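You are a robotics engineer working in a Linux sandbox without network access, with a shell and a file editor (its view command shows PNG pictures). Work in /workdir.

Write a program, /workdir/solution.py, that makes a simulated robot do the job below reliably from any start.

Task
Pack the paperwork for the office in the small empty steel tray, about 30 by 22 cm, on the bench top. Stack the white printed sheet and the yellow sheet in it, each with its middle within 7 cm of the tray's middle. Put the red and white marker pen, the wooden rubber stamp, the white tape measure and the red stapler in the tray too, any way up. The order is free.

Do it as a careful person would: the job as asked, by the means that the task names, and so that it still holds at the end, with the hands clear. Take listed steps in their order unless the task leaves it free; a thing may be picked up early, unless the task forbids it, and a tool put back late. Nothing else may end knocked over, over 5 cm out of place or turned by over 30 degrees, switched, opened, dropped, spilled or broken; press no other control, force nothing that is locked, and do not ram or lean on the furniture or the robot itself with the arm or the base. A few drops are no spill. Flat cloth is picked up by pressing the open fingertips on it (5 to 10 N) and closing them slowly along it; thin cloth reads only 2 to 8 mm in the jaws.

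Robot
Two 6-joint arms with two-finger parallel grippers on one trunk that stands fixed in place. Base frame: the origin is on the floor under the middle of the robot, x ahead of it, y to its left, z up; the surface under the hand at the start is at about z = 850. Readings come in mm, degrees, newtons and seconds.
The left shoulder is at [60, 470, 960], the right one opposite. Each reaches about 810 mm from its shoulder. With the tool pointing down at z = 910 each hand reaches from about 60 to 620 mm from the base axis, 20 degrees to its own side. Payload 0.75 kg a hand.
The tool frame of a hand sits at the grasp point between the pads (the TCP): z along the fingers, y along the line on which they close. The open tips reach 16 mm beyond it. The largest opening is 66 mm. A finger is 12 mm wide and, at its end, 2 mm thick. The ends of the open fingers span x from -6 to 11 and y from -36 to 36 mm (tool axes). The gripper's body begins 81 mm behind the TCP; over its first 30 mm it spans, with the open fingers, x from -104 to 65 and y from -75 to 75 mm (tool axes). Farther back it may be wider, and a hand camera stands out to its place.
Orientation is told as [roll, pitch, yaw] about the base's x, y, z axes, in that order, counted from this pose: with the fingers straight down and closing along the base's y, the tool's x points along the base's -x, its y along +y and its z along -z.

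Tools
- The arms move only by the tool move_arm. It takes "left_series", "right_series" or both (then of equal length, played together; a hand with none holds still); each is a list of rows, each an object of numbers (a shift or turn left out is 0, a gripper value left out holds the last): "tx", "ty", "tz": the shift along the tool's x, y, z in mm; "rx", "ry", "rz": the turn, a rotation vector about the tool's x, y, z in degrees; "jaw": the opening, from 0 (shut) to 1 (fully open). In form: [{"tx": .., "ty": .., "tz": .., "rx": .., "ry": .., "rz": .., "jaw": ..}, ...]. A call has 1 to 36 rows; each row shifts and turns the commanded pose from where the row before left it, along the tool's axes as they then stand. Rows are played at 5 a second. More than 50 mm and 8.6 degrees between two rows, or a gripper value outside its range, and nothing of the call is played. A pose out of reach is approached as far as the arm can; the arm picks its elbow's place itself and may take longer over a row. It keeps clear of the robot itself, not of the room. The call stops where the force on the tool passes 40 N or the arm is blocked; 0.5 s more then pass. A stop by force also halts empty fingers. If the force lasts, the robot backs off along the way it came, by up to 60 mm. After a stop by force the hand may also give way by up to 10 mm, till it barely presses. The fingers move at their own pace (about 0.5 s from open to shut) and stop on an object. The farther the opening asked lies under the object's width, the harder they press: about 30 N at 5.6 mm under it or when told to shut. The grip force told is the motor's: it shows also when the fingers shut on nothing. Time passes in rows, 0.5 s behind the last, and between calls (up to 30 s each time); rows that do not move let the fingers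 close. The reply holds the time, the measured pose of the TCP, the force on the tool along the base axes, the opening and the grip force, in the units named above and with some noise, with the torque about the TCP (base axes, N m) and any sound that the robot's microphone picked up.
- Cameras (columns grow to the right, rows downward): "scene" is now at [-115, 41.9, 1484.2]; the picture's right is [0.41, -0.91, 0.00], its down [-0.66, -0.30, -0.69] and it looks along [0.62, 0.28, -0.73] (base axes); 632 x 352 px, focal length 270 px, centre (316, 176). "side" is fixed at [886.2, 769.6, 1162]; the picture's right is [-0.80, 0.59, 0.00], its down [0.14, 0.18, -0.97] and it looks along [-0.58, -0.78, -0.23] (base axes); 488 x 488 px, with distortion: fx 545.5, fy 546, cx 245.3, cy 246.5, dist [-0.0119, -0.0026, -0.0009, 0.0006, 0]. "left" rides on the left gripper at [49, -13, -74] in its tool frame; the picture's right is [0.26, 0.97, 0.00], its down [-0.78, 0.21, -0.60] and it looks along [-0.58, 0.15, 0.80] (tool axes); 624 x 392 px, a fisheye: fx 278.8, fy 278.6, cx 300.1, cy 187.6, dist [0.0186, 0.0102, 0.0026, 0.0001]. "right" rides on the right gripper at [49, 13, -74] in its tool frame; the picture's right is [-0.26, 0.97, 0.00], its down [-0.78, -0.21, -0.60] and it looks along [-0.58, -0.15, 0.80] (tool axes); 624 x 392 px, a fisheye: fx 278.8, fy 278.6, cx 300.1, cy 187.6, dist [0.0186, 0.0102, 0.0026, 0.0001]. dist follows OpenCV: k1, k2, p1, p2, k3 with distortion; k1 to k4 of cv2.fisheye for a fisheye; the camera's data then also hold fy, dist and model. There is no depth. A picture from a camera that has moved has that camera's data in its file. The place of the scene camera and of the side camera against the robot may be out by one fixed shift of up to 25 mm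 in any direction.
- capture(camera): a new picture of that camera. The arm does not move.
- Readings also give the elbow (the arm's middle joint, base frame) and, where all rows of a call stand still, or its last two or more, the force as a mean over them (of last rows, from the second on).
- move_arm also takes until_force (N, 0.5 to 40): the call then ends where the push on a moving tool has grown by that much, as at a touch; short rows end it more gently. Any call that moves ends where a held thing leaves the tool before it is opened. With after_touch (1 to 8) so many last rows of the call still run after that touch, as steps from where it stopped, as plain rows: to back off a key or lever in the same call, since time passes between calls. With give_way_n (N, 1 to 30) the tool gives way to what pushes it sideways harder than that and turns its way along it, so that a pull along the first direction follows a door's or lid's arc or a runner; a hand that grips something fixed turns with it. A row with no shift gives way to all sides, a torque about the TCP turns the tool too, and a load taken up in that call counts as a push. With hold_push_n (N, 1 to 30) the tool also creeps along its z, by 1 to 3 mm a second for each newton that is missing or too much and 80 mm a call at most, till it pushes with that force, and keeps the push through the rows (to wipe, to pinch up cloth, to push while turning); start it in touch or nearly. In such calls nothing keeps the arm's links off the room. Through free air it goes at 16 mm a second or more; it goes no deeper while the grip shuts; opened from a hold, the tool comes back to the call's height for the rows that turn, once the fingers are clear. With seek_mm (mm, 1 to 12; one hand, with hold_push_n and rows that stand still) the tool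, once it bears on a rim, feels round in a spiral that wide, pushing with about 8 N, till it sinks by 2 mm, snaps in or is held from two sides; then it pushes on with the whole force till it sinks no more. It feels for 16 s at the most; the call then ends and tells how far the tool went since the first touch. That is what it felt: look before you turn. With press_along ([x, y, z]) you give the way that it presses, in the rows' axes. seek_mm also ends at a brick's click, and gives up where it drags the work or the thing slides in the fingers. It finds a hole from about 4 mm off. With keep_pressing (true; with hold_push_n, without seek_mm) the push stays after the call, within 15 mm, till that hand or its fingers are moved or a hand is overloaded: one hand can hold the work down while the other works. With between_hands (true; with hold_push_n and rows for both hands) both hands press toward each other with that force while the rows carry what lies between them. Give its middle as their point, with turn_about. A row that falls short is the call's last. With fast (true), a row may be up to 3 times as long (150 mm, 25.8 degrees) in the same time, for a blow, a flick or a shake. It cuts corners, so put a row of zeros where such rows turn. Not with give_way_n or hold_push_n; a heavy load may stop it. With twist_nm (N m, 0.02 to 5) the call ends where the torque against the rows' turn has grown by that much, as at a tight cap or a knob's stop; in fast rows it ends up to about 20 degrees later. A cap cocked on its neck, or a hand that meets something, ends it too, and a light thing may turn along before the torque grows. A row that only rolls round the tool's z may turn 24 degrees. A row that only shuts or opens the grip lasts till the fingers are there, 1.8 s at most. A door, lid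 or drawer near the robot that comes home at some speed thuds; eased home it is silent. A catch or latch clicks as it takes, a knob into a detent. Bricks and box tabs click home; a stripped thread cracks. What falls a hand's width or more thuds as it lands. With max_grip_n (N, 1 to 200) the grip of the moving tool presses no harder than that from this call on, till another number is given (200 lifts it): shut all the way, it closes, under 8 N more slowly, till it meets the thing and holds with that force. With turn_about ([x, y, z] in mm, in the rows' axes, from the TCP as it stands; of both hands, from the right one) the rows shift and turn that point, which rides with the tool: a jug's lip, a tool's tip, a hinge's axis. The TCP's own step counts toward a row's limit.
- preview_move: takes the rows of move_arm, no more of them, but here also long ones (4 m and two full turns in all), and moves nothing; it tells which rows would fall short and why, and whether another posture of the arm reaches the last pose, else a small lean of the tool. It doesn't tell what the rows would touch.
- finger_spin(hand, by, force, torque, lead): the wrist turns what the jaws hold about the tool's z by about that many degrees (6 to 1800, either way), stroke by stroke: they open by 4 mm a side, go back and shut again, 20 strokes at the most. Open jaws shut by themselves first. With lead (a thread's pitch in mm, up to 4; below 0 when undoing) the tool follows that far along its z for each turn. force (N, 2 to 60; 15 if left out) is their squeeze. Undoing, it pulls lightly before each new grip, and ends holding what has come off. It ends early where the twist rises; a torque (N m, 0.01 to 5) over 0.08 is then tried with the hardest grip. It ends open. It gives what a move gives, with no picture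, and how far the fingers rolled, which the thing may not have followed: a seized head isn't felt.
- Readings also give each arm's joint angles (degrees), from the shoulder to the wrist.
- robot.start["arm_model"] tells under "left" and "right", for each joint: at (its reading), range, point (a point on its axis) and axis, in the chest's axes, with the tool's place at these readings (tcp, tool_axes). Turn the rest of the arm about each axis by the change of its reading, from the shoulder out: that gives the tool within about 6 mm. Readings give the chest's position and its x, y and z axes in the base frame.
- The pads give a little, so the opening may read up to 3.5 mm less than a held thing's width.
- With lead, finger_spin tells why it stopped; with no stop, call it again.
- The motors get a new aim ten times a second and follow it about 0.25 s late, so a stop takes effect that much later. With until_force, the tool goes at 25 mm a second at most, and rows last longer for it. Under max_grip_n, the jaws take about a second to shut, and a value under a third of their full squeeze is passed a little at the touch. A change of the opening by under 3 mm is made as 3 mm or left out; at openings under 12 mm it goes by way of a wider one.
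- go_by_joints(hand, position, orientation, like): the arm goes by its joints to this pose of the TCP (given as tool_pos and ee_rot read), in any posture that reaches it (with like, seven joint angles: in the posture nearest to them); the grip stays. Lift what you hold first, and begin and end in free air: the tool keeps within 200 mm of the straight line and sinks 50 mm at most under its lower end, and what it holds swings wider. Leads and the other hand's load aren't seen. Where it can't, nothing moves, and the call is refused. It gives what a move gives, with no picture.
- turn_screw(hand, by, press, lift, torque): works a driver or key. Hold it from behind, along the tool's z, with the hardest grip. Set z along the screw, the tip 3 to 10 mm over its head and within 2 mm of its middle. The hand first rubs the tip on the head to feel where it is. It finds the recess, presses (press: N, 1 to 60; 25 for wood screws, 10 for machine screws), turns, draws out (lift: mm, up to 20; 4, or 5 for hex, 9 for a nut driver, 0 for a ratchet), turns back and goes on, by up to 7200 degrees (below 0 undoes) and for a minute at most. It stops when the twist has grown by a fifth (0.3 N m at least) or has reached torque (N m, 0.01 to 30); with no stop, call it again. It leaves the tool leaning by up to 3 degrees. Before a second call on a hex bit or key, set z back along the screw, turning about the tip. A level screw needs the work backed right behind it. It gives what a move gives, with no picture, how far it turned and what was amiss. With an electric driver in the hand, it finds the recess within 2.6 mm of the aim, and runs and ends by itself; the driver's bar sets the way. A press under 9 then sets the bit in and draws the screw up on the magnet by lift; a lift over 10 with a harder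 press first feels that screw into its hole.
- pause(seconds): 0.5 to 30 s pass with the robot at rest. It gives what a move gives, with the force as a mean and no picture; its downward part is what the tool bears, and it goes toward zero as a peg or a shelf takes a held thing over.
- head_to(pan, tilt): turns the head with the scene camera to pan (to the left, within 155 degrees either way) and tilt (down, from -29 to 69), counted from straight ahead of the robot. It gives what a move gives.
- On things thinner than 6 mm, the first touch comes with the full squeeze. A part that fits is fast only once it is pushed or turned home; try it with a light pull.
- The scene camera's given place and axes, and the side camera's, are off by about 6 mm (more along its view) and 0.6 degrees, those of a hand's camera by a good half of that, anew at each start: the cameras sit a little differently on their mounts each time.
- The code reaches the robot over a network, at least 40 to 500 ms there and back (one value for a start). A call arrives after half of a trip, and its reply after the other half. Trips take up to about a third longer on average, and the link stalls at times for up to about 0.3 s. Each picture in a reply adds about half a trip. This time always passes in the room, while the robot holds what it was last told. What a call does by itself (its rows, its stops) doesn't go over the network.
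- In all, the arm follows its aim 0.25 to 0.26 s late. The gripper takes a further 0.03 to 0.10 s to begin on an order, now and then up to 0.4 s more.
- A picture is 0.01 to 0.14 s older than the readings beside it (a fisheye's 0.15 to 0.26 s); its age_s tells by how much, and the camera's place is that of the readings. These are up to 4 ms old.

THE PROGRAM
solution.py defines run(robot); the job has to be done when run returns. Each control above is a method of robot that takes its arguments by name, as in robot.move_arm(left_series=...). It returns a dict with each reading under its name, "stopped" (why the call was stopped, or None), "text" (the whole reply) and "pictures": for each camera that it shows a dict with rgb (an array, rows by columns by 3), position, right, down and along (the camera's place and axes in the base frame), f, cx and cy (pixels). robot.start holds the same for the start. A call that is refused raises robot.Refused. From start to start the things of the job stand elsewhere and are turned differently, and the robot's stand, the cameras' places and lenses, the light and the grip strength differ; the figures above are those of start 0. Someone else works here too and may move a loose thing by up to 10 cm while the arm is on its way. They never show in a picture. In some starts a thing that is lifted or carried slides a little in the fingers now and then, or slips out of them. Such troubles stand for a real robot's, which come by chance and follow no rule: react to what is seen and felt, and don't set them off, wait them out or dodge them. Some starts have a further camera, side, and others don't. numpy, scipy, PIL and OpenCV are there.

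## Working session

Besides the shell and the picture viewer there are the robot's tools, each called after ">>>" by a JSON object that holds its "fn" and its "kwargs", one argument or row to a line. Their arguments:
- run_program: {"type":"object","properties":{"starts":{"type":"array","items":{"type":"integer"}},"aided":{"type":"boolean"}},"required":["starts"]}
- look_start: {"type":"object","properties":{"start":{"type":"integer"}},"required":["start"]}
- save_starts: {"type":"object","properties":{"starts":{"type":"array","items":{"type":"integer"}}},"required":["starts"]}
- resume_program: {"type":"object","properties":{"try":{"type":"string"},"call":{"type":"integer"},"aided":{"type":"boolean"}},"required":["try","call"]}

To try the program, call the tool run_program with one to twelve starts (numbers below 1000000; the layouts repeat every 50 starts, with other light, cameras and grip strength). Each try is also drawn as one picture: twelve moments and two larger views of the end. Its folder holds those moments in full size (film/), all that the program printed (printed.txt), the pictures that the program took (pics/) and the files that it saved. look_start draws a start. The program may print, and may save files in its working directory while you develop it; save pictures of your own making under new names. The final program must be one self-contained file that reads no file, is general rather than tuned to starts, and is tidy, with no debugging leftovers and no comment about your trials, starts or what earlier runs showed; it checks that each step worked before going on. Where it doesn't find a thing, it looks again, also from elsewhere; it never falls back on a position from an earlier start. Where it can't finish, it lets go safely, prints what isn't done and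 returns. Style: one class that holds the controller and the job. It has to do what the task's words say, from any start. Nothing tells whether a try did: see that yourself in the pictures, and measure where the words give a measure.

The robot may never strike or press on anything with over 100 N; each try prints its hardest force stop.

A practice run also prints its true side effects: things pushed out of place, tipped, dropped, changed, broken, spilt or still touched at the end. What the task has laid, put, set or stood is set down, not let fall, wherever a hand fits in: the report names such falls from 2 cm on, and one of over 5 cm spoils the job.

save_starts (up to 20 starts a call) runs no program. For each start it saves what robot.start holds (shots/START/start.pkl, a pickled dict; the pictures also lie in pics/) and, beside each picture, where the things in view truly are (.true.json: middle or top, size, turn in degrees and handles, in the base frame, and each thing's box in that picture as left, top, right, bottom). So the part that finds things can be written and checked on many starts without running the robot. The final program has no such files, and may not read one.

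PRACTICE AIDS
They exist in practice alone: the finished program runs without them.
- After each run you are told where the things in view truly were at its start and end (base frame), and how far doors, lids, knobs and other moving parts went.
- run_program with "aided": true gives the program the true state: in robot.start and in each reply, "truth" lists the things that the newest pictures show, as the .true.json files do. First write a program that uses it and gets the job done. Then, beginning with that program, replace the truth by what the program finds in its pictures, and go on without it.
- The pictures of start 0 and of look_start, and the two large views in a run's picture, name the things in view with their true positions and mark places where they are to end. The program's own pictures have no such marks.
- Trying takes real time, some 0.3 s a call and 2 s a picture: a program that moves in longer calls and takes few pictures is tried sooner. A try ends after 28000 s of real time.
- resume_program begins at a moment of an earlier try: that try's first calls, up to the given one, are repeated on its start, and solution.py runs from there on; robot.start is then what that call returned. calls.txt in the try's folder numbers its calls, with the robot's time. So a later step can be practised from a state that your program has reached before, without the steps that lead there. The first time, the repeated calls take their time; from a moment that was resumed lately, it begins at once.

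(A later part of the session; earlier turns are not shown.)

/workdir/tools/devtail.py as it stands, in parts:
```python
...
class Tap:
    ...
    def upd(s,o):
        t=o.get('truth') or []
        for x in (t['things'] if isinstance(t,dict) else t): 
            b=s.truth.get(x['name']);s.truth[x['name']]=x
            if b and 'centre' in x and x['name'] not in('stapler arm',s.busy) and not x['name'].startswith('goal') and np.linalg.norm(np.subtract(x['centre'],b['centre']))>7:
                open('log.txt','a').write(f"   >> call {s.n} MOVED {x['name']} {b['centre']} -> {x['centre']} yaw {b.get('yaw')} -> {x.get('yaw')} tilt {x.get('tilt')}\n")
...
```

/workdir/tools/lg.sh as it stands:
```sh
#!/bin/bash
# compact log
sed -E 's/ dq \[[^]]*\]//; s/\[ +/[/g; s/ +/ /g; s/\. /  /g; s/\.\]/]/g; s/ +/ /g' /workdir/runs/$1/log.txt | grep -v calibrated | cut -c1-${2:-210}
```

```bash
cd /workdir; for s in 1 4 5 9; do echo "== $s"; tools/lg.sh 010_start$s 170 | grep -E "!!|>>|PLAN|False|haul|spot.*sheet.*open [0-9]{2} " | sed -E "s/the force on the tool passed.*/FORCE/"; done
```

```text
== 1
 >> call 1 MOVED mould of fresh concrete [590.0, -500.0, 906.0] -> [590.0, -670.0, 906.0] yaw -90.0 -> -90.0 tilt 0
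 >> call 2 MOVED mould of fresh concrete [590.0, -670.0, 906.0] -> [590.0, -500.0, 906.0] yaw -90.0 -> -90.0 tilt 0
 >> call 2 MOVED mould of fresh concrete [590.0, -500.0, 906.0] -> [590.0, -670.0, 906.0] yaw -90.0 -> -90.0 tilt 0
 >> call 3 MOVED mould of fresh concrete [590.0, -670.0, 906.0] -> [590.0, -500.0, 906.0] yaw -90.0 -> -90.0 tilt 0
 >> call 3 MOVED mould of fresh concrete [590.0, -500.0, 906.0] -> [590.0, -670.0, 906.0] yaw -90.0 -> -90.0 tilt 0
 >> call 4 MOVED mould of fresh concrete [590.0, -670.0, 906.0] -> [590.0, -500.0, 906.0] yaw -90.0 -> -90.0 tilt 0
 >> call 4 MOVED mould of fresh concrete [590.0, -500.0, 906.0] -> [590.0, -670.0, 906.0] yaw -90.0 -> -90.0 tilt 0
 >> call 5 MOVED mould of fresh concrete [590.0, -670.0, 906.0] -> [590.0, -500.0, 906.0] yaw -90.0 -> -90.0 tilt 0
 >> call 5 MOVED mould of fresh concrete [590.0, -500.0, 906.0] -> [590.0, -670.0, 906.0] yaw -90.0 -> -90.0 tilt 0
 >> call 6 MOVED mould of fresh concrete [590.0, -670.0, 906.0] -> [590.0, -500.0, 906.0] yaw -90.0 -> -90.0 tilt 0
 >> call 6 MOVED mould of fresh concrete [590.0, -500.0, 906.0] -> [590.0, -670.0, 906.0] yaw -90.0 -> -90.0 tilt 0
 >> call 7 MOVED mould of fresh concrete [590.0, -670.0, 906.0] -> [590.0, -500.0, 906.0] yaw -90.0 -> -90.0 tilt 0
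 >> call 7 MOVED mould of fresh concrete [590.0, -500.0, 906.0] -> [590.0, -670.0, 906.0] yaw -90.0 -> -90.0 tilt 0
 >> call 8 MOVED mould of fresh concrete [590.0, -670.0, 906.0] -> [590.0, -500.0, 906.0] yaw -90.0 -> -90.0 tilt 0
 >> call 8 MOVED mould of fresh concrete [590.0, -500.0, 906.0] -> [590.0, -670.0, 906.0] yaw -90.0 -> -90.0 tilt 0
 >> call 9 MOVED mould of fresh concrete [590.0, -670.0, 906.0] -> [590.0, -500.0, 906.0] yaw -90.0 -> -90.0 tilt 0
 >> call 9 MOVED mould of fresh concrete [590.0, -500.0, 906.0] -> [590.0, -670.0, 906.0] yaw -90.0 -> -90.0 tilt 0
 >> call 10 MOVED mould of fresh concrete [590.0, -670.0, 906.0] -> [590.0, -500.0, 906.0] yaw -90.0 -> -90.0 tilt 0
 >> call 10 MOVED mould of fresh concrete [590.0, -500.0, 906.0] -> [590.0, -670.0, 906.0] yaw -90.0 -> -90.0 tilt 0
 >> call 11 MOVED mould of fresh concrete [590.0, -670.0, 906.0] -> [590.0, -500.0, 906.0] yaw -90.0 -> -90.0 tilt 0
 >> call 11 MOVED mould of fresh concrete [590.0, -500.0, 906.0] -> [590.0, -670.0, 906.0] yaw -90.0 -> -90.0 tilt 0
 >> call 12 MOVED mould of fresh concrete [590.0, -670.0, 906.0] -> [590.0, -500.0, 906.0] yaw -90.0 -> -90.0 tilt 0
 >> call 12 MOVED mould of fresh concrete [590.0, -500.0, 906.0] -> [590.0, -670.0, 906.0] yaw -90.0 -> -90.0 tilt 0
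 >> call 13 MOVED mould of fresh concrete [590.0, -670.0, 906.0] -> [590.0, -500.0, 906.0] yaw -90.0 -> -90.0 tilt 0
 >> call 13 MOVED mould of fresh concrete [590.0, -500.0, 906.0] -> [590.0, -670.0, 906.0] yaw -90.0 -> -90.0 tilt 0
 >> call 14 MOVED mould of fresh concrete [590.0, -670.0, 906.0] -> [590.0, -500.0, 906.0] yaw -90.0 -> -90.0 tilt 0
 >> call 14 MOVED mould of fresh concrete [590.0, -500.0, 906.0] -> [590.0, -670.0, 906.0] yaw -90.0 -> -90.0 tilt 0
 >> call 15 MOVED mould of fresh concrete [590.0, -670.0, 906.0] -> [590.0, -500.0, 906.0] yaw -90.0 -> -90.0 tilt 0
 >> call 15 MOVED mould of fresh concrete [590.0, -500.0, 906.0] -> [590.0, -670.0, 906.0] yaw -90.0 -> -90.0 tilt 0
 >> call 16 MOVED mould of fresh concrete [590.0, -670.0, 906.0] -> [590.0, -500.0, 906.0] yaw -90.0 -> -90.0 tilt 0
 >> call 16 MOVED mould of fresh concrete [590.0, -500.0, 906.0] -> [590.0, -670.0, 906.0] yaw -90.0 -> -90.0 tilt 0
 >> call 17 MOVED mould of fresh concrete [590.0, -670.0, 906.0] -> [590.0, -500.0, 906.0] yaw -90.0 -> -90.0 tilt 0
 >> call 17 MOVED mould of fresh concrete [590.0, -500.0, 906.0] -> [590.0, -670.0, 906.0] yaw -90.0 -> -90.0 tilt 0
 >> call 18 MOVED mould of fresh concrete [590.0, -670.0, 906.0] -> [590.0, -500.0, 906.0] yaw -90.0 -> -90.0 tilt 0
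 >> call 18 MOVED mould of fresh concrete [590.0, -500.0, 906.0] -> [590.0, -670.0, 906.0] yaw -90.0 -> -90.0 tilt 0
 >> call 19 MOVED mould of fresh concrete [590.0, -670.0, 906.0] -> [590.0, -500.0, 906.0] yaw -90.0 -> -90.0 tilt 0
 >> call 19 MOVED mould of fresh concrete [590.0, -500.0, 906.0] -> [590.0, -670.0, 906.0] yaw -90.0 -> -90.0 tilt 0
 >> call 20 MOVED mould of fresh concrete [590.0, -670.0, 906.0] -> [590.0, -500.0, 906.0] yaw -90.0 -> -90.0 tilt 0
 >> call 20 MOVED mould of fresh concrete [590.0, -500.0, 906.0] -> [590.0, -670.0, 906.0] yaw -90.0 -> -90.0 tilt 0
 >> call 21 MOVED mould of fresh concrete [590.0, -670.0, 906.0] -> [590.0, -500.0, 906.0] yaw -90.0 -> -90.0 tilt 0
 >> call 21 MOVED mould of fresh concrete [590.0, -500.0, 906.0] -> [590.0, -670.0, 906.0] yaw -90.0 -> -90.0 tilt 0
 >> call 22 MOVED mould of fresh concrete [590.0, -670.0, 906.0] -> [590.0, -500.0, 906.0] yaw -90.0 -> -90.0 tilt 0
 >> call 22 MOVED mould of fresh concrete [590.0, -500.0, 906.0] -> [590.0, -670.0, 906.0] yaw -90.0 -> -90.0 tilt 0
 >> call 23 MOVED mould of fresh concrete [590.0, -670.0, 906.0] -> [590.0, -500.0, 906.0] yaw -90.0 -> -90.0 tilt 0
 >> call 23 MOVED mould of fresh concrete [590.0, -500.0, 906.0] -> [590.0, -670.0, 906.0] yaw -90.0 -> -90.0 tilt 0
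 >> call 24 MOVED mould of fresh concrete [590.0, -670.0, 906.0] -> [590.0, -500.0, 906.0] yaw -90.0 -> -90.0 tilt 0
 >> call 24 MOVED mould of fresh concrete [590.0, -500.0, 906.0] -> [590.0, -670.0, 906.0] yaw -90.0 -> -90.0 tilt 0
 >> call 25 MOVED mould of fresh concrete [590.0, -670.0, 906.0] -> [590.0, -500.0, 906.0] yaw -90.0 -> -90.0 tilt 0
 >> call 25 MOVED mould of fresh concrete [590.0, -500.0, 906.0] -> [590.0, -670.0, 906.0] yaw -90.0 -> -90.0 tilt 0
 >> call 26 MOVED mould of fresh concrete [590.0, -670.0, 906.0] -> [590.0, -500.0, 906.0] yaw -90.0 -> -90.0 tilt 0
 >> call 28 MOVED mould of fresh concrete [590.0, -500.0, 906.0] -> [590.0, -670.0, 906.0] yaw -90.0 -> -90.0 tilt 0
 >> call 29 MOVED mould of fresh concrete [590.0, -670.0, 906.0] -> [590.0, -500.0, 906.0] yaw -90.0 -> -90.0 tilt 0
 >> call 29 MOVED mould of fresh concrete [590.0, -500.0, 906.0] -> [590.0, -670.0, 906.0] yaw -90.0 -> -90.0 tilt 0
 >> call 30 MOVED mould of fresh concrete [590.0, -670.0, 906.0] -> [590.0, -500.0, 906.0] yaw -90.0 -> -90.0 tilt 0
 >> call 30 MOVED mould of fresh concrete [590.0, -500.0, 906.0] -> [590.0, -670.0, 906.0] yaw -90.0 -> -90.0 tilt 0
 >> call 31 MOVED mould of fresh concrete [590.0, -670.0, 906.0] -> [590.0, -500.0, 906.0] yaw -90.0 -> -90.0 tilt 0
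 >> call 31 MOVED mould of fresh concrete [590.0, -500.0, 906.0] -> [590.0, -670.0, 906.0] yaw -90.0 -> -90.0 tilt 0
 >> call 32 MOVED mould of fresh concrete [590.0, -670.0, 906.0] -> [590.0, -500.0, 906.0] yaw -90.0 -> -90.0 tilt 0
 >> call 32 MOVED mould of fresh concrete [590.0, -500.0, 906.0] -> [590.0, -670.0, 906.0] yaw -90.0 -> -90.0 tilt 0
 >> call 33 MOVED mould of fresh concrete [590.0, -670.0, 906.0] -> [590.0, -500.0, 906.0] yaw -90.0 -> -90.0 tilt 0
 >> call 33 MOVED mould of fresh concrete [590.0, -500.0, 906.0] -> [590.0, -670.0, 906.0] yaw -90.0 -> -90.0 tilt 0
 >> call 34 MOVED mould of fresh concrete [590.0, -670.0, 906.0] -> [590.0, -500.0, 906.0] yaw -90.0 -> -90.0 tilt 0
 >> call 34 MOVED mould of fresh concrete [590.0, -500.0, 906.0] -> [590.0, -670.0, 906.0] yaw -90.0 -> -90.0 tilt 0
 >> call 35 MOVED mould of fresh concrete [590.0, -670.0, 906.0] -> [590.0, -500.0, 906.0] yaw -90.0 -> -90.0 tilt 0
 >> call 35 MOVED mould of fresh concrete [590.0, -500.0, 906.0] -> [590.0, -670.0, 906.0] yaw -90.0 -> -90.0 tilt 0
 >> call 36 MOVED mould of fresh concrete [590.0, -670.0, 906.0] -> [590.0, -500.0, 906.0] yaw -90.0 -> -90.0 tilt 0
 >> call 36 MOVED mould of fresh concrete [590.0, -500.0, 906.0] -> [590.0, -670.0, 906.0] yaw -90.0 -> -90.0 tilt 0
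 >> call 41 MOVED mould of fresh concrete [590.0, -670.0, 906.0] -> [590.0, -500.0, 906.0] yaw -90.0 -> -90.0 tilt 0
 >> call 47 MOVED mould of fresh concrete [590.0, -500.0, 906.0] -> [590.0, -670.0, 906.0] yaw -90.0 -> -90.0 tilt 0
 >> call 48 MOVED mould of fresh concrete [590.0, -670.0, 906.0] -> [590.0, -500.0, 906.0] yaw -90.0 -> -90.0 tilt 0
 >> call 48 MOVED mould of fresh concrete [590.0, -500.0, 906.0] -> [590.0, -670.0, 906.0] yaw -90.0 -> -90.0 tilt 0
 >> call 49 MOVED mould of fresh concrete [590.0, -670.0, 906.0] -> [590.0, -500.0, 906.0] yaw -90.0 -> -90.0 tilt 0
 >> call 50 MOVED mould of fresh concrete [590.0, -500.0, 906.0] -> [590.0, -670.0, 906.0] yaw -90.0 -> -90.0 tilt 0
 >> call 50 MOVED mould of fresh concrete [590.0, -670.0, 906.0] -> [590.0, -500.0, 906.0] yaw -90.0 -> -90.0 tilt 0
 >> call 51 MOVED mould of fresh concrete [590.0, -500.0, 906.0] -> [590.0, -670.0, 906.0] yaw -90.0 -> -90.0 tilt 0
 >> call 52 MOVED mould of fresh concrete [590.0, -670.0, 906.0] -> [590.0, -500.0, 906.0] yaw -90.0 -> -90.0 tilt 0
 >> call 52 MOVED mould of fresh concrete [590.0, -500.0, 906.0] -> [590.0, -670.0, 906.0] yaw -90.0 -> -90.0 tilt 0
 >> call 53 MOVED mould of fresh concrete [590.0, -670.0, 906.0] -> [590.0, -500.0, 906.0] yaw -90.0 -> -90.0 tilt 0
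 >> call 53 MOVED mould of fresh concrete [590.0, -500.0, 906.0] -> [590.0, -670.0, 906.0] yaw -90.0 -> -90.0 tilt 0
 >> call 54 MOVED mould of fresh concrete [590.0, -670.0, 906.0] -> [590.0, -500.0, 906.0] yaw -90.0 -> -90.0 tilt 0
 >> call 54 MOVED mould of fresh concrete [590.0, -500.0, 906.0] -> [590.0, -670.0, 906.0] yaw -90.0 -> -90.0 tilt 0
 >> call 55 MOVED mould of fresh concrete [590.0, -670.0, 906.0] -> [590.0, -500.0, 906.0] yaw -90.0 -> -90.0 tilt 0
[61 85s v28] PLAN white sheet left [10 0 0] 0.29 0.78 True [386 197] 450.79
 >> call 61 MOVED mould of fresh concrete [590.0, -500.0, 906.0] -> [590.0, -670.0, 906.0] yaw -90.0 -> -90.0 tilt 0
 >> call 62 MOVED mould of fresh concrete [590.0, -670.0, 906.0] -> [590.0, -500.0, 906.0] yaw -90.0 -> -90.0 tilt 0
 >> call 62 MOVED mould of fresh concrete [590.0, -500.0, 906.0] -> [590.0, -670.0, 906.0] yaw -90.0 -> -90.0 tilt 0
 >> call 63 MOVED mould of fresh concrete [590.0, -670.0, 906.0] -> [590.0, -500.0, 906.0] yaw -90.0 -> -90.0 tilt 0
 >> call 63 MOVED mould of fresh concrete [590.0, -500.0, 906.0] -> [590.0, -670.0, 906.0] yaw -90.0 -> -90.0 tilt 0
 >> call 64 MOVED mould of fresh concrete [590.0, -670.0, 906.0] -> [590.0, -500.0, 906.0] yaw -90.0 -> -90.0 tilt 0
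 >> call 64 MOVED mould of fresh concrete [590.0, -500.0, 906.0] -> [590.0, -670.0, 906.0] yaw -90.0 -> -90.0 tilt 0
 >> call 65 MOVED mould of fresh concrete [590.0, -670.0, 906.0] -> [590.0, -500.0, 906.0] yaw -90.0 -> -90.0 tilt 0
 >> call 65 MOVED mould of fresh concrete [590.0, -500.0, 906.0] -> [590.0, -670.0, 906.0] yaw -90.0 -> -90.0 tilt 0
 >> call 66 MOVED mould of fresh concrete [590.0, -670.0, 906.0] -> [590.0, -500.0, 906.0] yaw -90.0 -> -90.0 tilt 0
 >> call 66 MOVED mould of fresh concrete [590.0, -500.0, 906.0] -> [590.0, -670.0, 906.0] yaw -90.0 -> -90.0 tilt 0
 >> call 67 MOVED mould of fresh concrete [590.0, -670.0, 906.0] -> [590.0, -500.0, 906.0] yaw -90.0 -> -90.0 tilt 0
 >> call 67 MOVED mould of fresh concrete [590.0, -500.0, 906.0] -> [590.0, -670.0, 906.0] yaw -90.0 -> -90.0 tilt 0
 >> call 68 MOVED cube test sheet [360.0, -40.0, 850.0] -> [360.0, -38.0, 857.0] yaw None -> None tilt None
 >> call 68 MOVED mould of fresh concrete [590.0, -670.0, 906.0] -> [590.0, -500.0, 906.0] yaw -90.0 -> -90.0 tilt 0
 >> call 68 MOVED mould of fresh concrete [590.0, -500.0, 906.0] -> [590.0, -670.0, 906.0] yaw -90.0 -> -90.0 tilt 0
 >> call 69 MOVED mould of fresh concrete [590.0, -670.0, 906.0] -> [590.0, -500.0, 906.0] yaw -90.0 -> -90.0 tilt 0
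 >> call 69 MOVED mould of fresh concrete [590.0, -500.0, 906.0] -> [590.0, -670.0, 906.0] yaw -90.0 -> -90.0 tilt 0
 >> call 70 MOVED mould of fresh concrete [590.0, -670.0, 906.0] -> [590.0, -500.0, 906.0] yaw -90.0 -> -90.0 tilt 0
 >> call 70 MOVED mould of fresh concrete [590.0, -500.0, 906.0] -> [590.0, -670.0, 906.0] yaw -90.0 -> -90.0 tilt 0
 >> call 71 MOVED mould of fresh concrete [590.0, -670.0, 906.0] -> [590.0, -500.0, 906.0] yaw -90.0 -> -90.0 tilt 0
 >> call 71 MOVED mould of fresh concrete [590.0, -500.0, 906.0] -> [590.0, -670.0, 906.0] yaw -90.0 -> -90.0 tilt 0
 >> call 72 MOVED mould of fresh concrete [590.0, -670.0, 906.0] -> [590.0, -500.0, 906.0] yaw -90.0 -> -90.0 tilt 0
 >> call 72 MOVED mould of fresh concrete [590.0, -500.0, 906.0] -> [590.0, -670.0, 906.0] yaw -90.0 -> -90.0 tilt 0
 >> call 73 MOVED mould of fresh concrete [590.0, -670.0, 906.0] -> [590.0, -500.0, 906.0] yaw -90.0 -> -90.0 tilt 0
 >> call 73 MOVED mould of fresh concrete [590.0, -500.0, 906.0] -> [590.0, -670.0, 906.0] yaw -90.0 -> -90.0 tilt 0
 >> call 74 MOVED mould of fresh concrete [590.0, -670.0, 906.0] -> [590.0, -500.0, 906.0] yaw -90.0 -> -90.0 tilt 0
 >> call 74 MOVED mould of fresh concrete [590.0, -500.0, 906.0] -> [590.0, -670.0, 906.0] yaw -90.0 -> -90.0 tilt 0
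 >> call 75 MOVED mould of fresh concrete [590.0, -670.0, 906.0] -> [590.0, -500.0, 906.0] yaw -90.0 -> -90.0 tilt 0
 >> call 75 MOVED mould of fresh concrete [590.0, -500.0, 906.0] -> [590.0, -670.0, 906.0] yaw -90.0 -> -90.0 tilt 0
 >> call 76 MOVED mould of fresh concrete [590.0, -670.0, 906.0] -> [590.0, -500.0, 906.0] yaw -90.0 -> -90.0 tilt 0
 >> call 76 MOVED mould of fresh concrete [590.0, -500.0, 906.0] -> [590.0, -670.0, 906.0] yaw -90.0 -> -90.0 tilt 0
 >> call 77 MOVED mould of fresh concrete [590.0, -670.0, 906.0] -> [590.0, -500.0, 906.0] yaw -90.0 -> -90.0 tilt 0
 >> call 77 MOVED mould of fresh concrete [590.0, -500.0, 906.0] -> [590.0, -670.0, 906.0] yaw -90.0 -> -90.0 tilt 0
 >> call 78 MOVED mould of fresh concrete [590.0, -670.0, 906.0] -> [590.0, -500.0, 906.0] yaw -90.0 -> -90.0 tilt 0
 >> call 78 MOVED mould of fresh concrete [590.0, -500.0, 906.0] -> [590.0, -670.0, 906.0] yaw -90.0 -> -90.0 tilt 0
 >> call 79 MOVED mould of fresh concrete [590.0, -670.0, 906.0] -> [590.0, -500.0, 906.0] yaw -90.0 -> -90.0 tilt 0
 >> call 79 MOVED mould of fresh concrete [590.0, -500.0, 906.0] -> [590.0, -670.0, 906.0] yaw -90.0 -> -90.0 tilt 0
 >> call 80 MOVED mould of fresh concrete [590.0, -670.0, 906.0] -> [590.0, -500.0, 906.0] yaw -90.0 -> -90.0 tilt 0
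 >> call 80 MOVED mould of fresh concrete [590.0, -500.0, 906.0] -> [590.0, -670.0, 906.0] yaw -90.0 -> -90.0 tilt 0
 >> call 81 MOVED mould of fresh concrete [590.0, -670.0, 906.0] -> [590.0, -500.0, 906.0] yaw -90.0 -> -90.0 tilt 0
 >> call 81 MOVED mould of fresh concrete [590.0, -500.0, 906.0] -> [590.0, -670.0, 906.0] yaw -90.0 -> -90.0 tilt 0
 >> call 82 MOVED mould of fresh concrete [590.0, -670.0, 906.0] -> [590.0, -500.0, 906.0] yaw -90.0 -> -90.0 tilt 0
 >> call 82 MOVED mould of fresh concrete [590.0, -500.0, 906.0] -> [590.0, -670.0, 906.0] yaw -90.0 -> -90.0 tilt 0
 >> call 83 MOVED mould of fresh concrete [590.0, -670.0, 906.0] -> [590.0, -500.0, 906.0] yaw -90.0 -> -90.0 tilt 0
 >> call 83 MOVED mould of fresh concrete [590.0, -500.0, 906.0] -> [590.0, -670.0, 906.0] yaw -90.0 -> -90.0 tilt 0
< truncated lines 132-896 >
...0
 >> call 115 MOVED mould of fresh concrete [590.0, -550.0, 906.0] -> [590.0, -720.0, 906.0] yaw -90.0 -> -90.0 tilt 0
 >> call 116 MOVED delivery note [362.0, 388.0, 851.0] -> [361.0, 390.0, 863.0] yaw None -> None tilt None
 >> call 116 MOVED mould of fresh concrete [590.0, -720.0, 906.0] -> [590.0, -550.0, 906.0] yaw -90.0 -> -90.0 tilt 0
 >> call 116 MOVED mould of fresh concrete [590.0, -550.0, 906.0] -> [590.0, -720.0, 906.0] yaw -90.0 -> -90.0 tilt 0
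 >> call 117 MOVED mould of fresh concrete [590.0, -720.0, 906.0] -> [590.0, -550.0, 906.0] yaw -90.0 -> -90.0 tilt 0
 >> call 117 MOVED mould of fresh concrete [590.0, -550.0, 906.0] -> [590.0, -720.0, 906.0] yaw -90.0 -> -90.0 tilt 0
 >> call 118 MOVED mould of fresh concrete [590.0, -720.0, 906.0] -> [590.0, -550.0, 906.0] yaw -90.0 -> -90.0 tilt 0
 >> call 118 MOVED mould of fresh concrete [590.0, -550.0, 906.0] -> [590.0, -720.0, 906.0] yaw -90.0 -> -90.0 tilt 0
 >> call 119 MOVED mould of fresh concrete [590.0, -720.0, 906.0] -> [590.0, -550.0, 906.0] yaw -90.0 -> -90.0 tilt 0
 >> call 119 MOVED mould of fresh concrete [590.0, -550.0, 906.0] -> [590.0, -720.0, 906.0] yaw -90.0 -> -90.0 tilt 0
 >> call 120 MOVED mould of fresh concrete [590.0, -720.0, 906.0] -> [590.0, -550.0, 906.0] yaw -90.0 -> -90.0 tilt 0
 >> call 120 MOVED mould of fresh concrete [590.0, -550.0, 906.0] -> [590.0, -720.0, 906.0] yaw -90.0 -> -90.0 tilt 0
 >> call 121 MOVED mould of fresh concrete [590.0, -720.0, 906.0] -> [590.0, -550.0, 906.0] yaw -90.0 -> -90.0 tilt 0
 >> call 121 MOVED mould of fresh concrete [590.0, -550.0, 906.0] -> [590.0, -720.0, 906.0] yaw -90.0 -> -90.0 tilt 0
 >> call 122 MOVED mould of fresh concrete [590.0, -720.0, 906.0] -> [590.0, -550.0, 906.0] yaw -90.0 -> -90.0 tilt 0
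 >> call 122 MOVED mould of fresh concrete [590.0, -550.0, 906.0] -> [590.0, -720.0, 906.0] yaw -90.0 -> -90.0 tilt 0
 >> call 123 MOVED mould of fresh concrete [590.0, -720.0, 906.0] -> [590.0, -550.0, 906.0] yaw -90.0 -> -90.0 tilt 0
 >> call 123 MOVED mould of fresh concrete [590.0, -550.0, 906.0] -> [590.0, -720.0, 906.0] yaw -90.0 -> -90.0 tilt 0
 >> call 124 MOVED mould of fresh concrete [590.0, -720.0, 906.0] -> [590.0, -550.0, 906.0] yaw -90.0 -> -90.0 tilt 0
 >> call 124 MOVED mould of fresh concrete [590.0, -550.0, 906.0] -> [590.0, -720.0, 906.0] yaw -90.0 -> -90.0 tilt 0
 >> call 125 MOVED mould of fresh concrete [590.0, -720.0, 906.0] -> [590.0, -550.0, 906.0] yaw -90.0 -> -90.0 tilt 0
 >> call 125 MOVED mould of fresh concrete [590.0, -550.0, 906.0] -> [590.0, -720.0, 906.0] yaw -90.0 -> -90.0 tilt 0
 >> call 126 MOVED mould of fresh concrete [590.0, -720.0, 906.0] -> [590.0, -550.0, 906.0] yaw -90.0 -> -90.0 tilt 0
 >> call 126 MOVED mould of fresh concrete [590.0, -550.0, 906.0] -> [590.0, -720.0, 906.0] yaw -90.0 -> -90.0 tilt 0
 >> call 127 MOVED mould of fresh concrete [590.0, -720.0, 906.0] -> [590.0, -550.0, 906.0] yaw -90.0 -> -90.0 tilt 0
 >> call 127 MOVED mould of fresh concrete [590.0, -550.0, 906.0] -> [590.0, -720.0, 906.0] yaw -90.0 -> -90.0 tilt 0
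 >> call 128 MOVED mould of fresh concrete [590.0, -720.0, 906.0] -> [590.0, -550.0, 906.0] yaw -90.0 -> -90.0 tilt 0
 >> call 128 MOVED mould of fresh concrete [590.0, -550.0, 906.0] -> [590.0, -720.0, 906.0] yaw -90.0 -> -90.0 tilt 0
 >> call 129 MOVED cube test sheet [396.0, 155.0, 858.0] -> [398.0, 154.0, 865.0] yaw None -> None tilt None
 >> call 129 MOVED mould of fresh concrete [590.0, -720.0, 906.0] -> [590.0, -550.0, 906.0] yaw -90.0 -> -90.0 tilt 0
 >> call 129 MOVED mould of fresh concrete [590.0, -550.0, 906.0] -> [590.0, -720.0, 906.0] yaw -90.0 -> -90.0 tilt 0
 >> call 130 MOVED mould of fresh concrete [590.0, -720.0, 906.0] -> [590.0, -550.0, 906.0] yaw -90.0 -> -90.0 tilt 0
 >> call 130 MOVED mould of fresh concrete [590.0, -550.0, 906.0] -> [590.0, -720.0, 906.0] yaw -90.0 -> -90.0 tilt 0
 >> call 131 MOVED mould of fresh concrete [590.0, -720.0, 906.0] -> [590.0, -550.0, 906.0] yaw -90.0 -> -90.0 tilt 0
 >> call 131 MOVED mould of fresh concrete [590.0, -550.0, 906.0] -> [590.0, -720.0, 906.0] yaw -90.0 -> -90.0 tilt 0
 >> call 132 MOVED mould of fresh concrete [590.0, -720.0, 906.0] -> [590.0, -550.0, 906.0] yaw -90.0 -> -90.0 tilt 0
 >> call 132 MOVED mould of fresh concrete [590.0, -550.0, 906.0] -> [590.0, -720.0, 906.0] yaw -90.0 -> -90.0 tilt 0
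 >> call 133 MOVED mould of fresh concrete [590.0, -720.0, 906.0] -> [590.0, -550.0, 906.0] yaw -90.0 -> -90.0 tilt 0
 >> call 133 MOVED mould of fresh concrete [590.0, -550.0, 906.0] -> [590.0, -720.0, 906.0] yaw -90.0 -> -90.0 tilt 0
 >> call 134 MOVED mould of fresh concrete [590.0, -720.0, 906.0] -> [590.0, -550.0, 906.0] yaw -90.0 -> -90.0 tilt 0
 >> call 134 MOVED mould of fresh concrete [590.0, -550.0, 906.0] -> [590.0, -720.0, 906.0] yaw -90.0 -> -90.0 tilt 0
[135 315s v45] PLAN marker right [-20 0 0] 0.44 3.43 True [323.32 104.16] 96.63
 >> call 135 MOVED mould of fresh concrete [590.0, -720.0, 906.0] -> [590.0, -550.0, 906.0] yaw -90.0 -> -90.0 tilt 0
 >> call 135 MOVED mould of fresh concrete [590.0, -550.0, 906.0] -> [590.0, -720.0, 906.0] yaw -90.0 -> -90.0 tilt 0
 >> call 136 MOVED mould of fresh concrete [590.0, -720.0, 906.0] -> [590.0, -550.0, 906.0] yaw -90.0 -> -90.0 tilt 0
[158 361s v51] PLAN stapler left [-60 0 0] 6.8 9.28 True [394.92 200.99] 45.56
 >> call 163 MOVED mould of fresh concrete [590.0, -550.0, 906.0] -> [590.0, -720.0, 906.0] yaw -90.0 -> -90.0 tilt 0
 >> call 164 MOVED mould of fresh concrete [590.0, -720.0, 906.0] -> [590.0, -550.0, 906.0] yaw -90.0 -> -90.0 tilt 0
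 >> call 164 MOVED mould of fresh concrete [590.0, -550.0, 906.0] -> [590.0, -720.0, 906.0] yaw -90.0 -> -90.0 tilt 0
 >> call 165 MOVED mould of fresh concrete [590.0, -720.0, 906.0] -> [590.0, -550.0, 906.0] yaw -90.0 -> -90.0 tilt 0
 >> call 165 MOVED mould of fresh concrete [590.0, -550.0, 906.0] -> [590.0, -720.0, 906.0] yaw -90.0 -> -90.0 tilt 0
 >> call 166 MOVED mould of fresh concrete [590.0, -720.0, 906.0] -> [590.0, -550.0, 906.0] yaw -90.0 -> -90.0 tilt 0
 >> call 166 MOVED mould of fresh concrete [590.0, -550.0, 906.0] -> [590.0, -720.0, 906.0] yaw -90.0 -> -90.0 tilt 0
 >> call 167 MOVED mould of fresh concrete [590.0, -720.0, 906.0] -> [590.0, -550.0, 906.0] yaw -90.0 -> -90.0 tilt 0
 >> call 167 MOVED mould of fresh concrete [590.0, -550.0, 906.0] -> [590.0, -720.0, 906.0] yaw -90.0 -> -90.0 tilt 0
 >> call 168 MOVED mould of fresh concrete [590.0, -720.0, 906.0] -> [590.0, -550.0, 906.0] yaw -90.0 -> -90.0 tilt 0
 >> call 168 MOVED mould of fresh concrete [590.0, -550.0, 906.0] -> [590.0, -720.0, 906.0] yaw -90.0 -> -90.0 tilt 0
 >> call 169 MOVED mould of fresh concrete [590.0, -720.0, 906.0] -> [590.0, -550.0, 906.0] yaw -90.0 -> -90.0 tilt 0
 >> call 169 MOVED mould of fresh concrete [590.0, -550.0, 906.0] -> [590.0, -720.0, 906.0] yaw -90.0 -> -90.0 tilt 0
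 >> call 170 MOVED mould of fresh concrete [590.0, -720.0, 906.0] -> [590.0, -550.0, 906.0] yaw -90.0 -> -90.0 tilt 0
 >> call 170 MOVED mould of fresh concrete [590.0, -550.0, 906.0] -> [590.0, -720.0, 906.0] yaw -90.0 -> -90.0 tilt 0
 >> call 171 MOVED mould of fresh concrete [590.0, -720.0, 906.0] -> [590.0, -550.0, 906.0] yaw -90.0 -> -90.0 tilt 0
 >> call 171 MOVED mould of fresh concrete [590.0, -550.0, 906.0] -> [590.0, -720.0, 906.0] yaw -90.0 -> -90.0 tilt 0
 >> call 172 MOVED mould of fresh concrete [590.0, -720.0, 906.0] -> [590.0, -550.0, 906.0] yaw -90.0 -> -90.0 tilt 0
 >> call 172 MOVED mould of fresh concrete [590.0, -550.0, 906.0] -> [590.0, -720.0, 906.0] yaw -90.0 -> -90.0 tilt 0
 >> call 173 MOVED mould of fresh concrete [590.0, -720.0, 906.0] -> [590.0, -550.0, 906.0] yaw -90.0 -> -90.0 tilt 0
 >> call 173 MOVED mould of fresh concrete [590.0, -550.0, 906.0] -> [590.0, -720.0, 906.0] yaw -90.0 -> -90.0 tilt 0
 !! call 174 move_arm {'stopped': 'stopped in row 3 (left hand): FORCE
 >> call 174 MOVED mould of fresh concrete [590.0, -720.0, 906.0] -> [590.0, -550.0, 906.0] yaw -90.0 -> -90.0 tilt 0
 >> call 174 MOVED mould of fresh concrete [590.0, -550.0, 906.0] -> [590.0, -720.0, 906.0] yaw -90.0 -> -90.0 tilt 0
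 >> call 175 MOVED mould of fresh concrete [590.0, -720.0, 906.0] -> [590.0, -550.0, 906.0] yaw -90.0 -> -90.0 tilt 0
 >> call 175 MOVED mould of fresh concrete [590.0, -550.0, 906.0] -> [590.0, -720.0, 906.0] yaw -90.0 -> -90.0 tilt 0
 >> call 176 MOVED mould of fresh concrete [590.0, -720.0, 906.0] -> [590.0, -550.0, 906.0] yaw -90.0 -> -90.0 tilt 0
 >> call 176 MOVED mould of fresh concrete [590.0, -550.0, 906.0] -> [590.0, -720.0, 906.0] yaw -90.0 -> -90.0 tilt 0
[177 402s v53] hauled [-13 -15 -7 -7 -13 -1 7.81] left at [584.9 -43.7 894.4] err [5.5 6 -3.1] [0.2 0.2 0.4] F [20.4, -20.7, -4.6] w 35.1 22.4
 >> call 177 MOVED mould of fresh concrete [590.0, -720.0, 906.0] -> [590.0, -550.0, 906.0] yaw -90.0 -> -90.0 tilt 0
 >> call 177 MOVED mould of fresh concrete [590.0, -550.0, 906.0] -> [590.0, -720.0, 906.0] yaw -90.0 -> -90.0 tilt 0
 >> call 178 MOVED mould of fresh concrete [590.0, -720.0, 906.0] -> [590.0, -550.0, 906.0] yaw -90.0 -> -90.0 tilt 0
 >> call 178 MOVED mould of fresh concrete [590.0, -550.0, 906.0] -> [590.0, -720.0, 906.0] yaw -90.0 -> -90.0 tilt 0
 >> call 179 MOVED mould of fresh concrete [590.0, -720.0, 906.0] -> [590.0, -550.0, 906.0] yaw -90.0 -> -90.0 tilt 0
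 >> call 179 MOVED mould of fresh concrete [590.0, -550.0, 906.0] -> [590.0, -720.0, 906.0] yaw -90.0 -> -90.0 tilt 0
 >> call 180 MOVED mould of fresh concrete [590.0, -720.0, 906.0] -> [590.0, -550.0, 906.0] yaw -90.0 -> -90.0 tilt 0
 >> call 180 MOVED mould of fresh concrete [590.0, -550.0, 906.0] -> [590.0, -720.0, 906.0] yaw -90.0 -> -90.0 tilt 0
 >> call 181 MOVED mould of fresh concrete [590.0, -720.0, 906.0] -> [590.0, -550.0, 906.0] yaw -90.0 -> -90.0 tilt 0
 >> call 181 MOVED mould of fresh concrete [590.0, -550.0, 906.0] -> [590.0, -720.0, 906.0] yaw -90.0 -> -90.0 tilt 0
 >> call 182 MOVED mould of fresh concrete [590.0, -720.0, 906.0] -> [590.0, -550.0, 906.0] yaw -90.0 -> -90.0 tilt 0
 >> call 182 MOVED mould of fresh concrete [590.0, -550.0, 906.0] -> [590.0, -720.0, 906.0] yaw -90.0 -> -90.0 tilt 0
 >> call 183 MOVED mould of fresh concrete [590.0, -720.0, 906.0] -> [590.0, -550.0, 906.0] yaw -90.0 -> -90.0 tilt 0
 >> call 183 MOVED mould of fresh concrete [590.0, -550.0, 906.0] -> [590.0, -720.0, 906.0] yaw -90.0 -> -90.0 tilt 0
 >> call 184 MOVED mould of fresh concrete [590.0, -720.0, 906.0] -> [590.0, -550.0, 906.0] yaw -90.0 -> -90.0 tilt 0
 >> call 184 MOVED mould of fresh concrete [590.0, -550.0, 906.0] -> [590.0, -720.0, 906.0] yaw -90.0 -> -90.0 tilt 0
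 >> call 185 MOVED mould of fresh concrete [590.0, -720.0, 906.0] -> [590.0, -550.0, 906.0] yaw -90.0 -> -90.0 tilt 0
 >> call 185 MOVED mould of fresh concrete [590.0, -550.0, 906.0] -> [590.0, -720.0, 906.0] yaw -90.0 -> -90.0 tilt 0
 >> call 186 MOVED mould of fresh concrete [590.0, -720.0, 906.0] -> [590.0, -550.0, 906.0] yaw -90.0 -> -90.0 tilt 0
 >> call 186 MOVED mould of fresh concrete [590.0, -550.0, 906.0] -> [590.0, -720.0, 906.0] yaw -90.0 -> -90.0 tilt 0
 >> call 187 MOVED mould of fresh concrete [590.0, -720.0, 906.0] -> [590.0, -550.0, 906.0] yaw -90.0 -> -90.0 tilt 0
 >> call 187 MOVED mould of fresh concrete [590.0, -550.0, 906.0] -> [590.0, -720.0, 906.0] yaw -90.0 -> -90.0 tilt 0
 >> call 188 MOVED mould of fresh concrete [590.0, -720.0, 906.0] -> [590.0, -550.0, 906.0] yaw -90.0 -> -90.0 tilt 0
 >> call 188 MOVED mould of fresh concrete [590.0, -550.0, 906.0] -> [590.0, -720.0, 906.0] yaw -90.0 -> -90.0 tilt 0
 >> call 189 MOVED mould of fresh concrete [590.0, -720.0, 906.0] -> [590.0, -550.0, 906.0] yaw -90.0 -> -90.0 tilt 0
 >> call 189 MOVED mould of fresh concrete [590.0, -550.0, 906.0] -> [590.0, -720.0, 906.0] yaw -90.0 -> -90.0 tilt 0
 >> call 190 MOVED mould of fresh concrete [590.0, -720.0, 906.0] -> [590.0, -550.0, 906.0] yaw -90.0 -> -90.0 tilt 0
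 >> call 190 MOVED mould of fresh concrete [590.0, -550.0, 906.0] -> [590.0, -720.0, 906.0] yaw -90.0 -> -90.0 tilt 0
[191 426s v57] PLAN tape measure left [-10 0 0] 0.2 2.01 True [477.76 129.62] 350.06
 >> call 191 MOVED mould of fresh concrete [590.0, -720.0, 906.0] -> [590.0, -550.0, 906.0] yaw -90.0 -> -90.0 tilt 0
[206 459s v59] hauled [12 0 -4 -4 -4 -4 -4] left at [591.7 240.4 895.9] err [-1.9 -10 -2.5] [-0.9 -0.3 -1.4] F [23.0, -13.7, 13.3] w 31.7 22.3
 >> call 211 MOVED mould of fresh concrete [590.0, -550.0, 906.0] -> [590.0, -720.0, 906.0] yaw -90.0 -> -90.0 tilt 0
 >> call 212 MOVED mould of fresh concrete [590.0, -720.0, 906.0] -> [590.0, -550.0, 906.0] yaw -90.0 -> -90.0 tilt 0
 >> call 212 MOVED mould of fresh concrete [590.0, -550.0, 906.0] -> [590.0, -720.0, 906.0] yaw -90.0 -> -90.0 tilt 0
 >> call 213 MOVED mould of fresh concrete [590.0, -720.0, 906.0] -> [590.0, -550.0, 906.0] yaw -90.0 -> -90.0 tilt 0
 >> call 213 MOVED mould of fresh concrete [590.0, -550.0, 906.0] -> [590.0, -720.0, 906.0] yaw -90.0 -> -90.0 tilt 0
 >> call 214 MOVED mould of fresh concrete [590.0, -720.0, 906.0] -> [590.0, -550.0, 906.0] yaw -90.0 -> -90.0 tilt 0
 >> call 214 MOVED mould of fresh concrete [590.0, -550.0, 906.0] -> [590.0, -720.0, 906.0] yaw -90.0 -> -90.0 tilt 0
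 >> call 215 MOVED mould of fresh concrete [590.0, -720.0, 906.0] -> [590.0, -550.0, 906.0] yaw -90.0 -> -90.0 tilt 0
 >> call 215 MOVED mould of fresh concrete [590.0, -550.0, 906.0] -> [590.0, -720.0, 906.0] yaw -90.0 -> -90.0 tilt 0
 >> call 216 MOVED mould of fresh concrete [590.0, -720.0, 906.0] -> [590.0, -550.0, 906.0] yaw -90.0 -> -90.0 tilt 0
 >> call 216 MOVED mould of fresh concrete [590.0, -550.0, 906.0] -> [590.0, -720.0, 906.0] yaw -90.0 -> -90.0 tilt 0
 >> call 217 MOVED mould of fresh concrete [590.0, -720.0, 906.0] -> [590.0, -550.0, 906.0] yaw -90.0 -> -90.0 tilt 0
 >> call 217 MOVED mould of fresh concrete [590.0, -550.0, 906.0] -> [590.0, -720.0, 906.0] yaw -90.0 -> -90.0 tilt 0
 >> call 218 MOVED mould of fresh concrete [590.0, -720.0, 906.0] -> [590.0, -550.0, 906.0] yaw -90.0 -> -90.0 tilt 0
 >> call 218 MOVED mould of fresh concrete [590.0, -550.0, 906.0] -> [590.0, -720.0, 906.0] yaw -90.0 -> -90.0 tilt 0
 >> call 219 MOVED mould of fresh concrete [590.0, -720.0, 906.0] -> [590.0, -550.0, 906.0] yaw -90.0 -> -90.0 tilt 0
 >> call 219 MOVED mould of fresh concrete [590.0, -550.0, 906.0] -> [590.0, -720.0, 906.0] yaw -90.0 -> -90.0 tilt 0
[220 482s v63] PLAN stamp right [-25 0 0] 0.69 2.75 True [379.08 89.24] 385.64
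 >> call 220 MOVED mould of fresh concrete [590.0, -720.0, 906.0] -> [590.0, -550.0, 906.0] yaw -90.0 -> -90.0 tilt 0
 >> call 220 MOVED mould of fresh concrete [590.0, -550.0, 906.0] -> [590.0, -720.0, 906.0] yaw -90.0 -> -90.0 tilt 0
 >> call 221 MOVED mould of fresh concrete [590.0, -720.0, 906.0] -> [590.0, -550.0, 906.0] yaw -90.0 -> -90.0 tilt 0
 >> call 250 MOVED mould of fresh concrete [590.0, -550.0, 906.0] -> [590.0, -720.0, 906.0] yaw -90.0 -> -90.0 tilt 0
```

View /workdir/runs/010_start4/film.png

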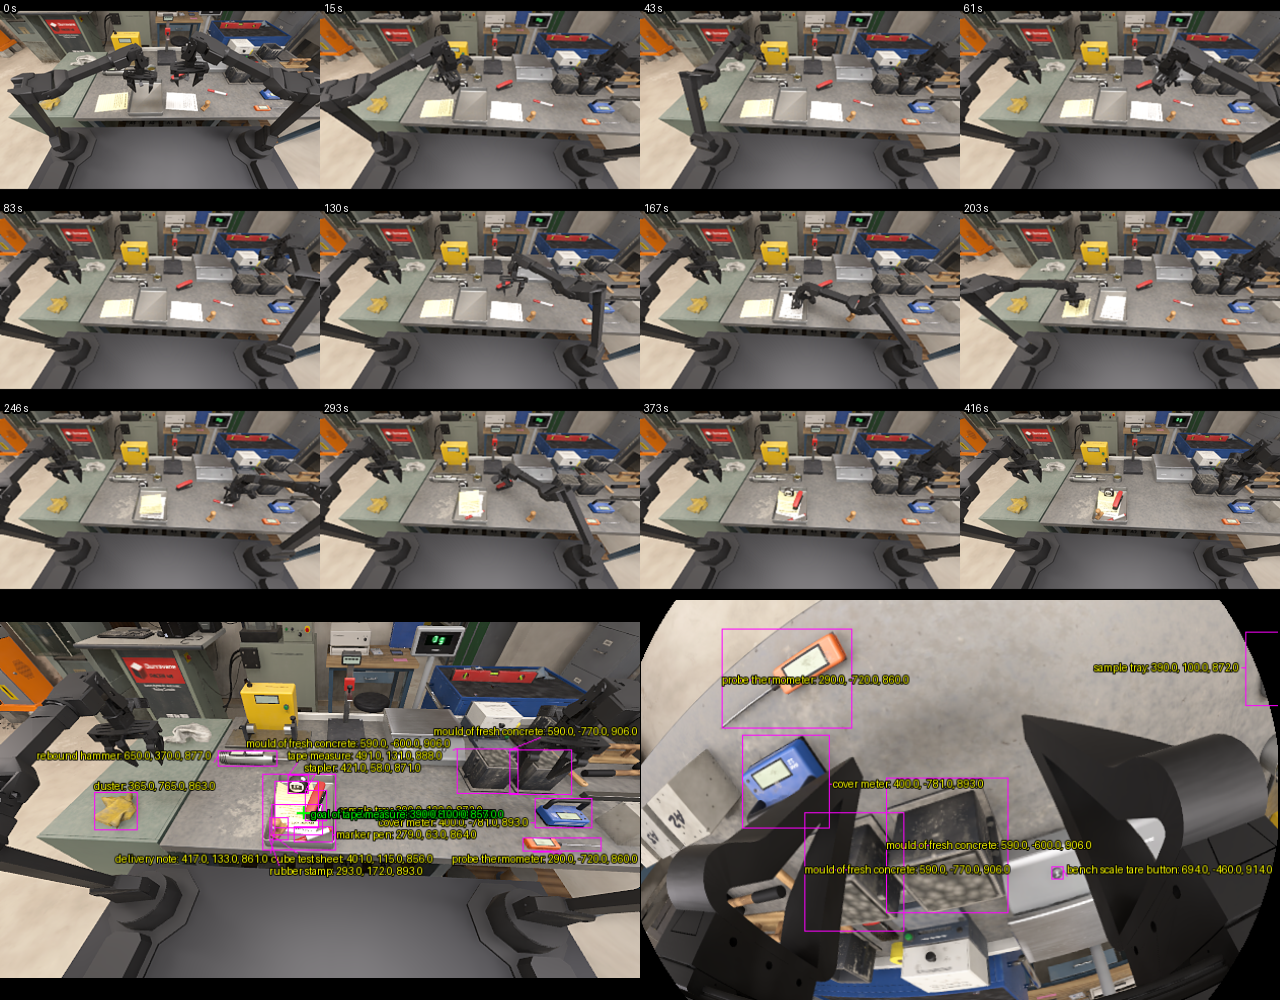

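```bash
cd /workdir && sed -i "s/not in('stapler arm',s.busy)/not in('stapler arm','mould of fresh concrete','concrete cube',s.busy)/" tools/devtail.py && cat > tools/lg.sh <<'E'
#!/bin/bash
# compact log
sed -E 's/ dq \[[^]]*\]//; s/\[ +/[/g; s/ +/ /g; s/\. /  /g; s/\.\]/]/g; s/ +/ /g; s/the force on the tool passed.*/FORCE/; s/ yaw None//; s/ tilt None//; s/ -> None//' /workdir/runs/$1/log.txt | grep -vE "calibrated|MOVED (mould of|concrete)" | cut -c1-${2:-170}
E
ls -l --time-style=full-iso runs/009_start5/film.png runs/010*/film.png solution.py | awk '{print $7,$9}'
for s in 1 4 5 9; do echo "== $s"; tools/lg.sh 010_start$s 150 | grep -E "!!|>>|PLAN|False|haul" | grep -vE "MOVED (cube|deliv)"| head -16; done
```

```text
00:00:00.000000000 runs/009_start5/film.png
00:00:00.000000000 runs/010_start1/film.png
00:00:00.000000000 runs/010_start4/film.png
00:00:00.000000000 runs/010_start5/film.png
00:00:00.000000000 runs/010_start9/film.png
10:45:58.794973652 solution.py
== 1
[61 85s v28] PLAN white sheet left [10 0 0] 0.29 0.78 True [386 197] 450.79
[90 166s v34] PLAN yellow sheet left [0 0 0] 0.0 0.39 True [386 197] 266.79
[115 208s v40] PLAN marker right [30 0 0] 1.05 5.44 True [287.85 169.54] 405.53
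[137 243s v46] PLAN stapler right [50 0 -10] 5.15 7.7 True [372.08 211.08] 359.69
 !! call 139 move_arm {'stopped': 'stopped in row 3 (right hand): FORCE
[164 281s v52] PLAN tape measure left [0 0 0] 0.0 1.31 True [470.31 252.54] 347.69
[191 323s v58] PLAN stamp right [-35 0 0] 1.36 4.32 True [329.69 141.31] 371.27
 !! call 215 move_arm {'stopped': 'stopped in row 4 (right hand): FORCE
== 4
[61 95s v28] PLAN white sheet right [25 0 0] 1.56 2.37 True [379.09 91.91] -85.03
[87 172s v34] PLAN yellow sheet left [0 0 0] 0.0 0.42 True [387 100] -88.71
[118 233s v40] PLAN marker right [10 0 0] 0.11 2.7 True [303.31 71.08] 50.68
[140 272s v46] PLAN stapler right [10 -16 0] 3.51 6.26 True [415.46 58.31] 47.88
 >> call 161 MOVED marker pen [307.0, 72.0, 863.0] -> [281.0, 64.0, 864.0] yaw 120.0 -> 117.0 tilt 112
[167 317s v52] PLAN tape measure left [-20 0 0] 5.28 6.9 True [484.69 129.07] 5.13
 !! call 179 move_arm {'stopped': 'stopped in row 3 (left hand): FORCE
[182 349s v54] hauled [6.39 -4 -2 -4 -4 -4 -4 ] left at [568 213.8 905 ] err [-1.4 -3.4 -4.5] [-0.2 0.1 -0.5] F [28.8, -12.4, 1.6] w 31.7 31.3
[196 367s v58] PLAN stamp right [-35 0 0] 1.36 3.18 True [288.24 168.92] 32.34
== 5
[61 108s v28] PLAN white sheet left [35 0 0] 4.4 5.82 True [442.04 158 ] 275.24
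[91 212s v34] PLAN yellow sheet left [0 0 0] 0.0 0.43 True [442 150] 267.24
[116 265s v40] PLAN marker right [-25 0 0] 0.69 4.41 True [371.77 108.38] 392.21
[138 305s v46] PLAN stapler right [-40 0 0] 1.93 4.59 True [441.85 122 ] 397.92
[151 336s v50] PLAN stapler right [-40 0 0] 1.79 4.45 True [441.85 122 ] 397.21
[173 379s v56] PLAN tape measure left [-55 -8 -20] 11.63 14.03 True [414.31 206.15] 362.69
 !! call 188 move_arm {'stopped': 'stopped in row 3 (left hand): FORCE
[191 416s v58] hauled [-18.79 -14.79 -16.39 -14 -12 -4 1.81] left at [724 206.9 906.7] err [1.1 4.3 -2.1] [0.8 -0.3 -0.4] F [25.9, -12.0, -2.1] w 32.8
 !! call 193 move_arm {'stopped': 'stopped in row 4 (left hand): FORCE
[196 425s v58] hauled [-18 -15 -14 -12.79 -8 0.66 0.66] left at [698.1 199.5 906.8] err [0.3 0.4 -2.1] [1 0 -0.6] F [22.5, -11.4, -1.9] w 32.5 26.2
[210 448s v62] PLAN stamp right [-40 0 0] 1.78 4.15 True [344.08 164.54] 371.27
== 9
[61 113s v28] PLAN white sheet left [25 0 0] 3.33 3.84 True [394 145] 450.61
[90 212s v34] PLAN yellow sheet left [0 0 0] 0.0 0.42 True [394 145] 267.06
 !! call 97 move_arm {'stopped': 'stopped in row 3 (left hand): the held thing left the tool; the commanded pose is now the measured one'}
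[100 234s v35] held False left at [376.8 383.6 875.2] err [1.5 -0.7 0.4] [-0.1 -0.1 -0.1] F [6.5, -1.8, -5.2] w 23.6 0.0
[110 259s v39] PLAN yellow sheet left [0 0 0] 0.0 0.43 True [394 145] 267.5
[135 315s v45] PLAN marker right [-20 0 0] 0.44 3.43 True [323.32 104.16] 96.63
[158 361s v51] PLAN stapler left [-60 0 0] 6.8 9.28 True [394.92 200.99] 45.56
 !! call 174 move_arm {'stopped': 'stopped in row 3 (left hand): FORCE
[177 402s v53] hauled [-13 -15 -7 -7 -13 -1 7.81] left at [584.9 -43.7 894.4] err [5.5 6 -3.1] [0.2 0.2 0.4] F [20.4, -20.7, -4.6] w 35.1 22.4
[191 426s v57] PLAN tape measure left [-10 0 0] 0.2 2.01 True [477.76 129.62] 350.06
[206 459s v59] hauled [12 0 -4 -4 -4 -4 -4] left at [591.7 240.4 895.9] err [-1.9 -10 -2.5] [-0.9 -0.3 -1.4] F [23.0, -13.7, 13.3] w 31.7 22.3
[220 482s v63] PLAN stamp right [-25 0 0] 0.69 2.75 True [379.08 89.24] 385.64
```

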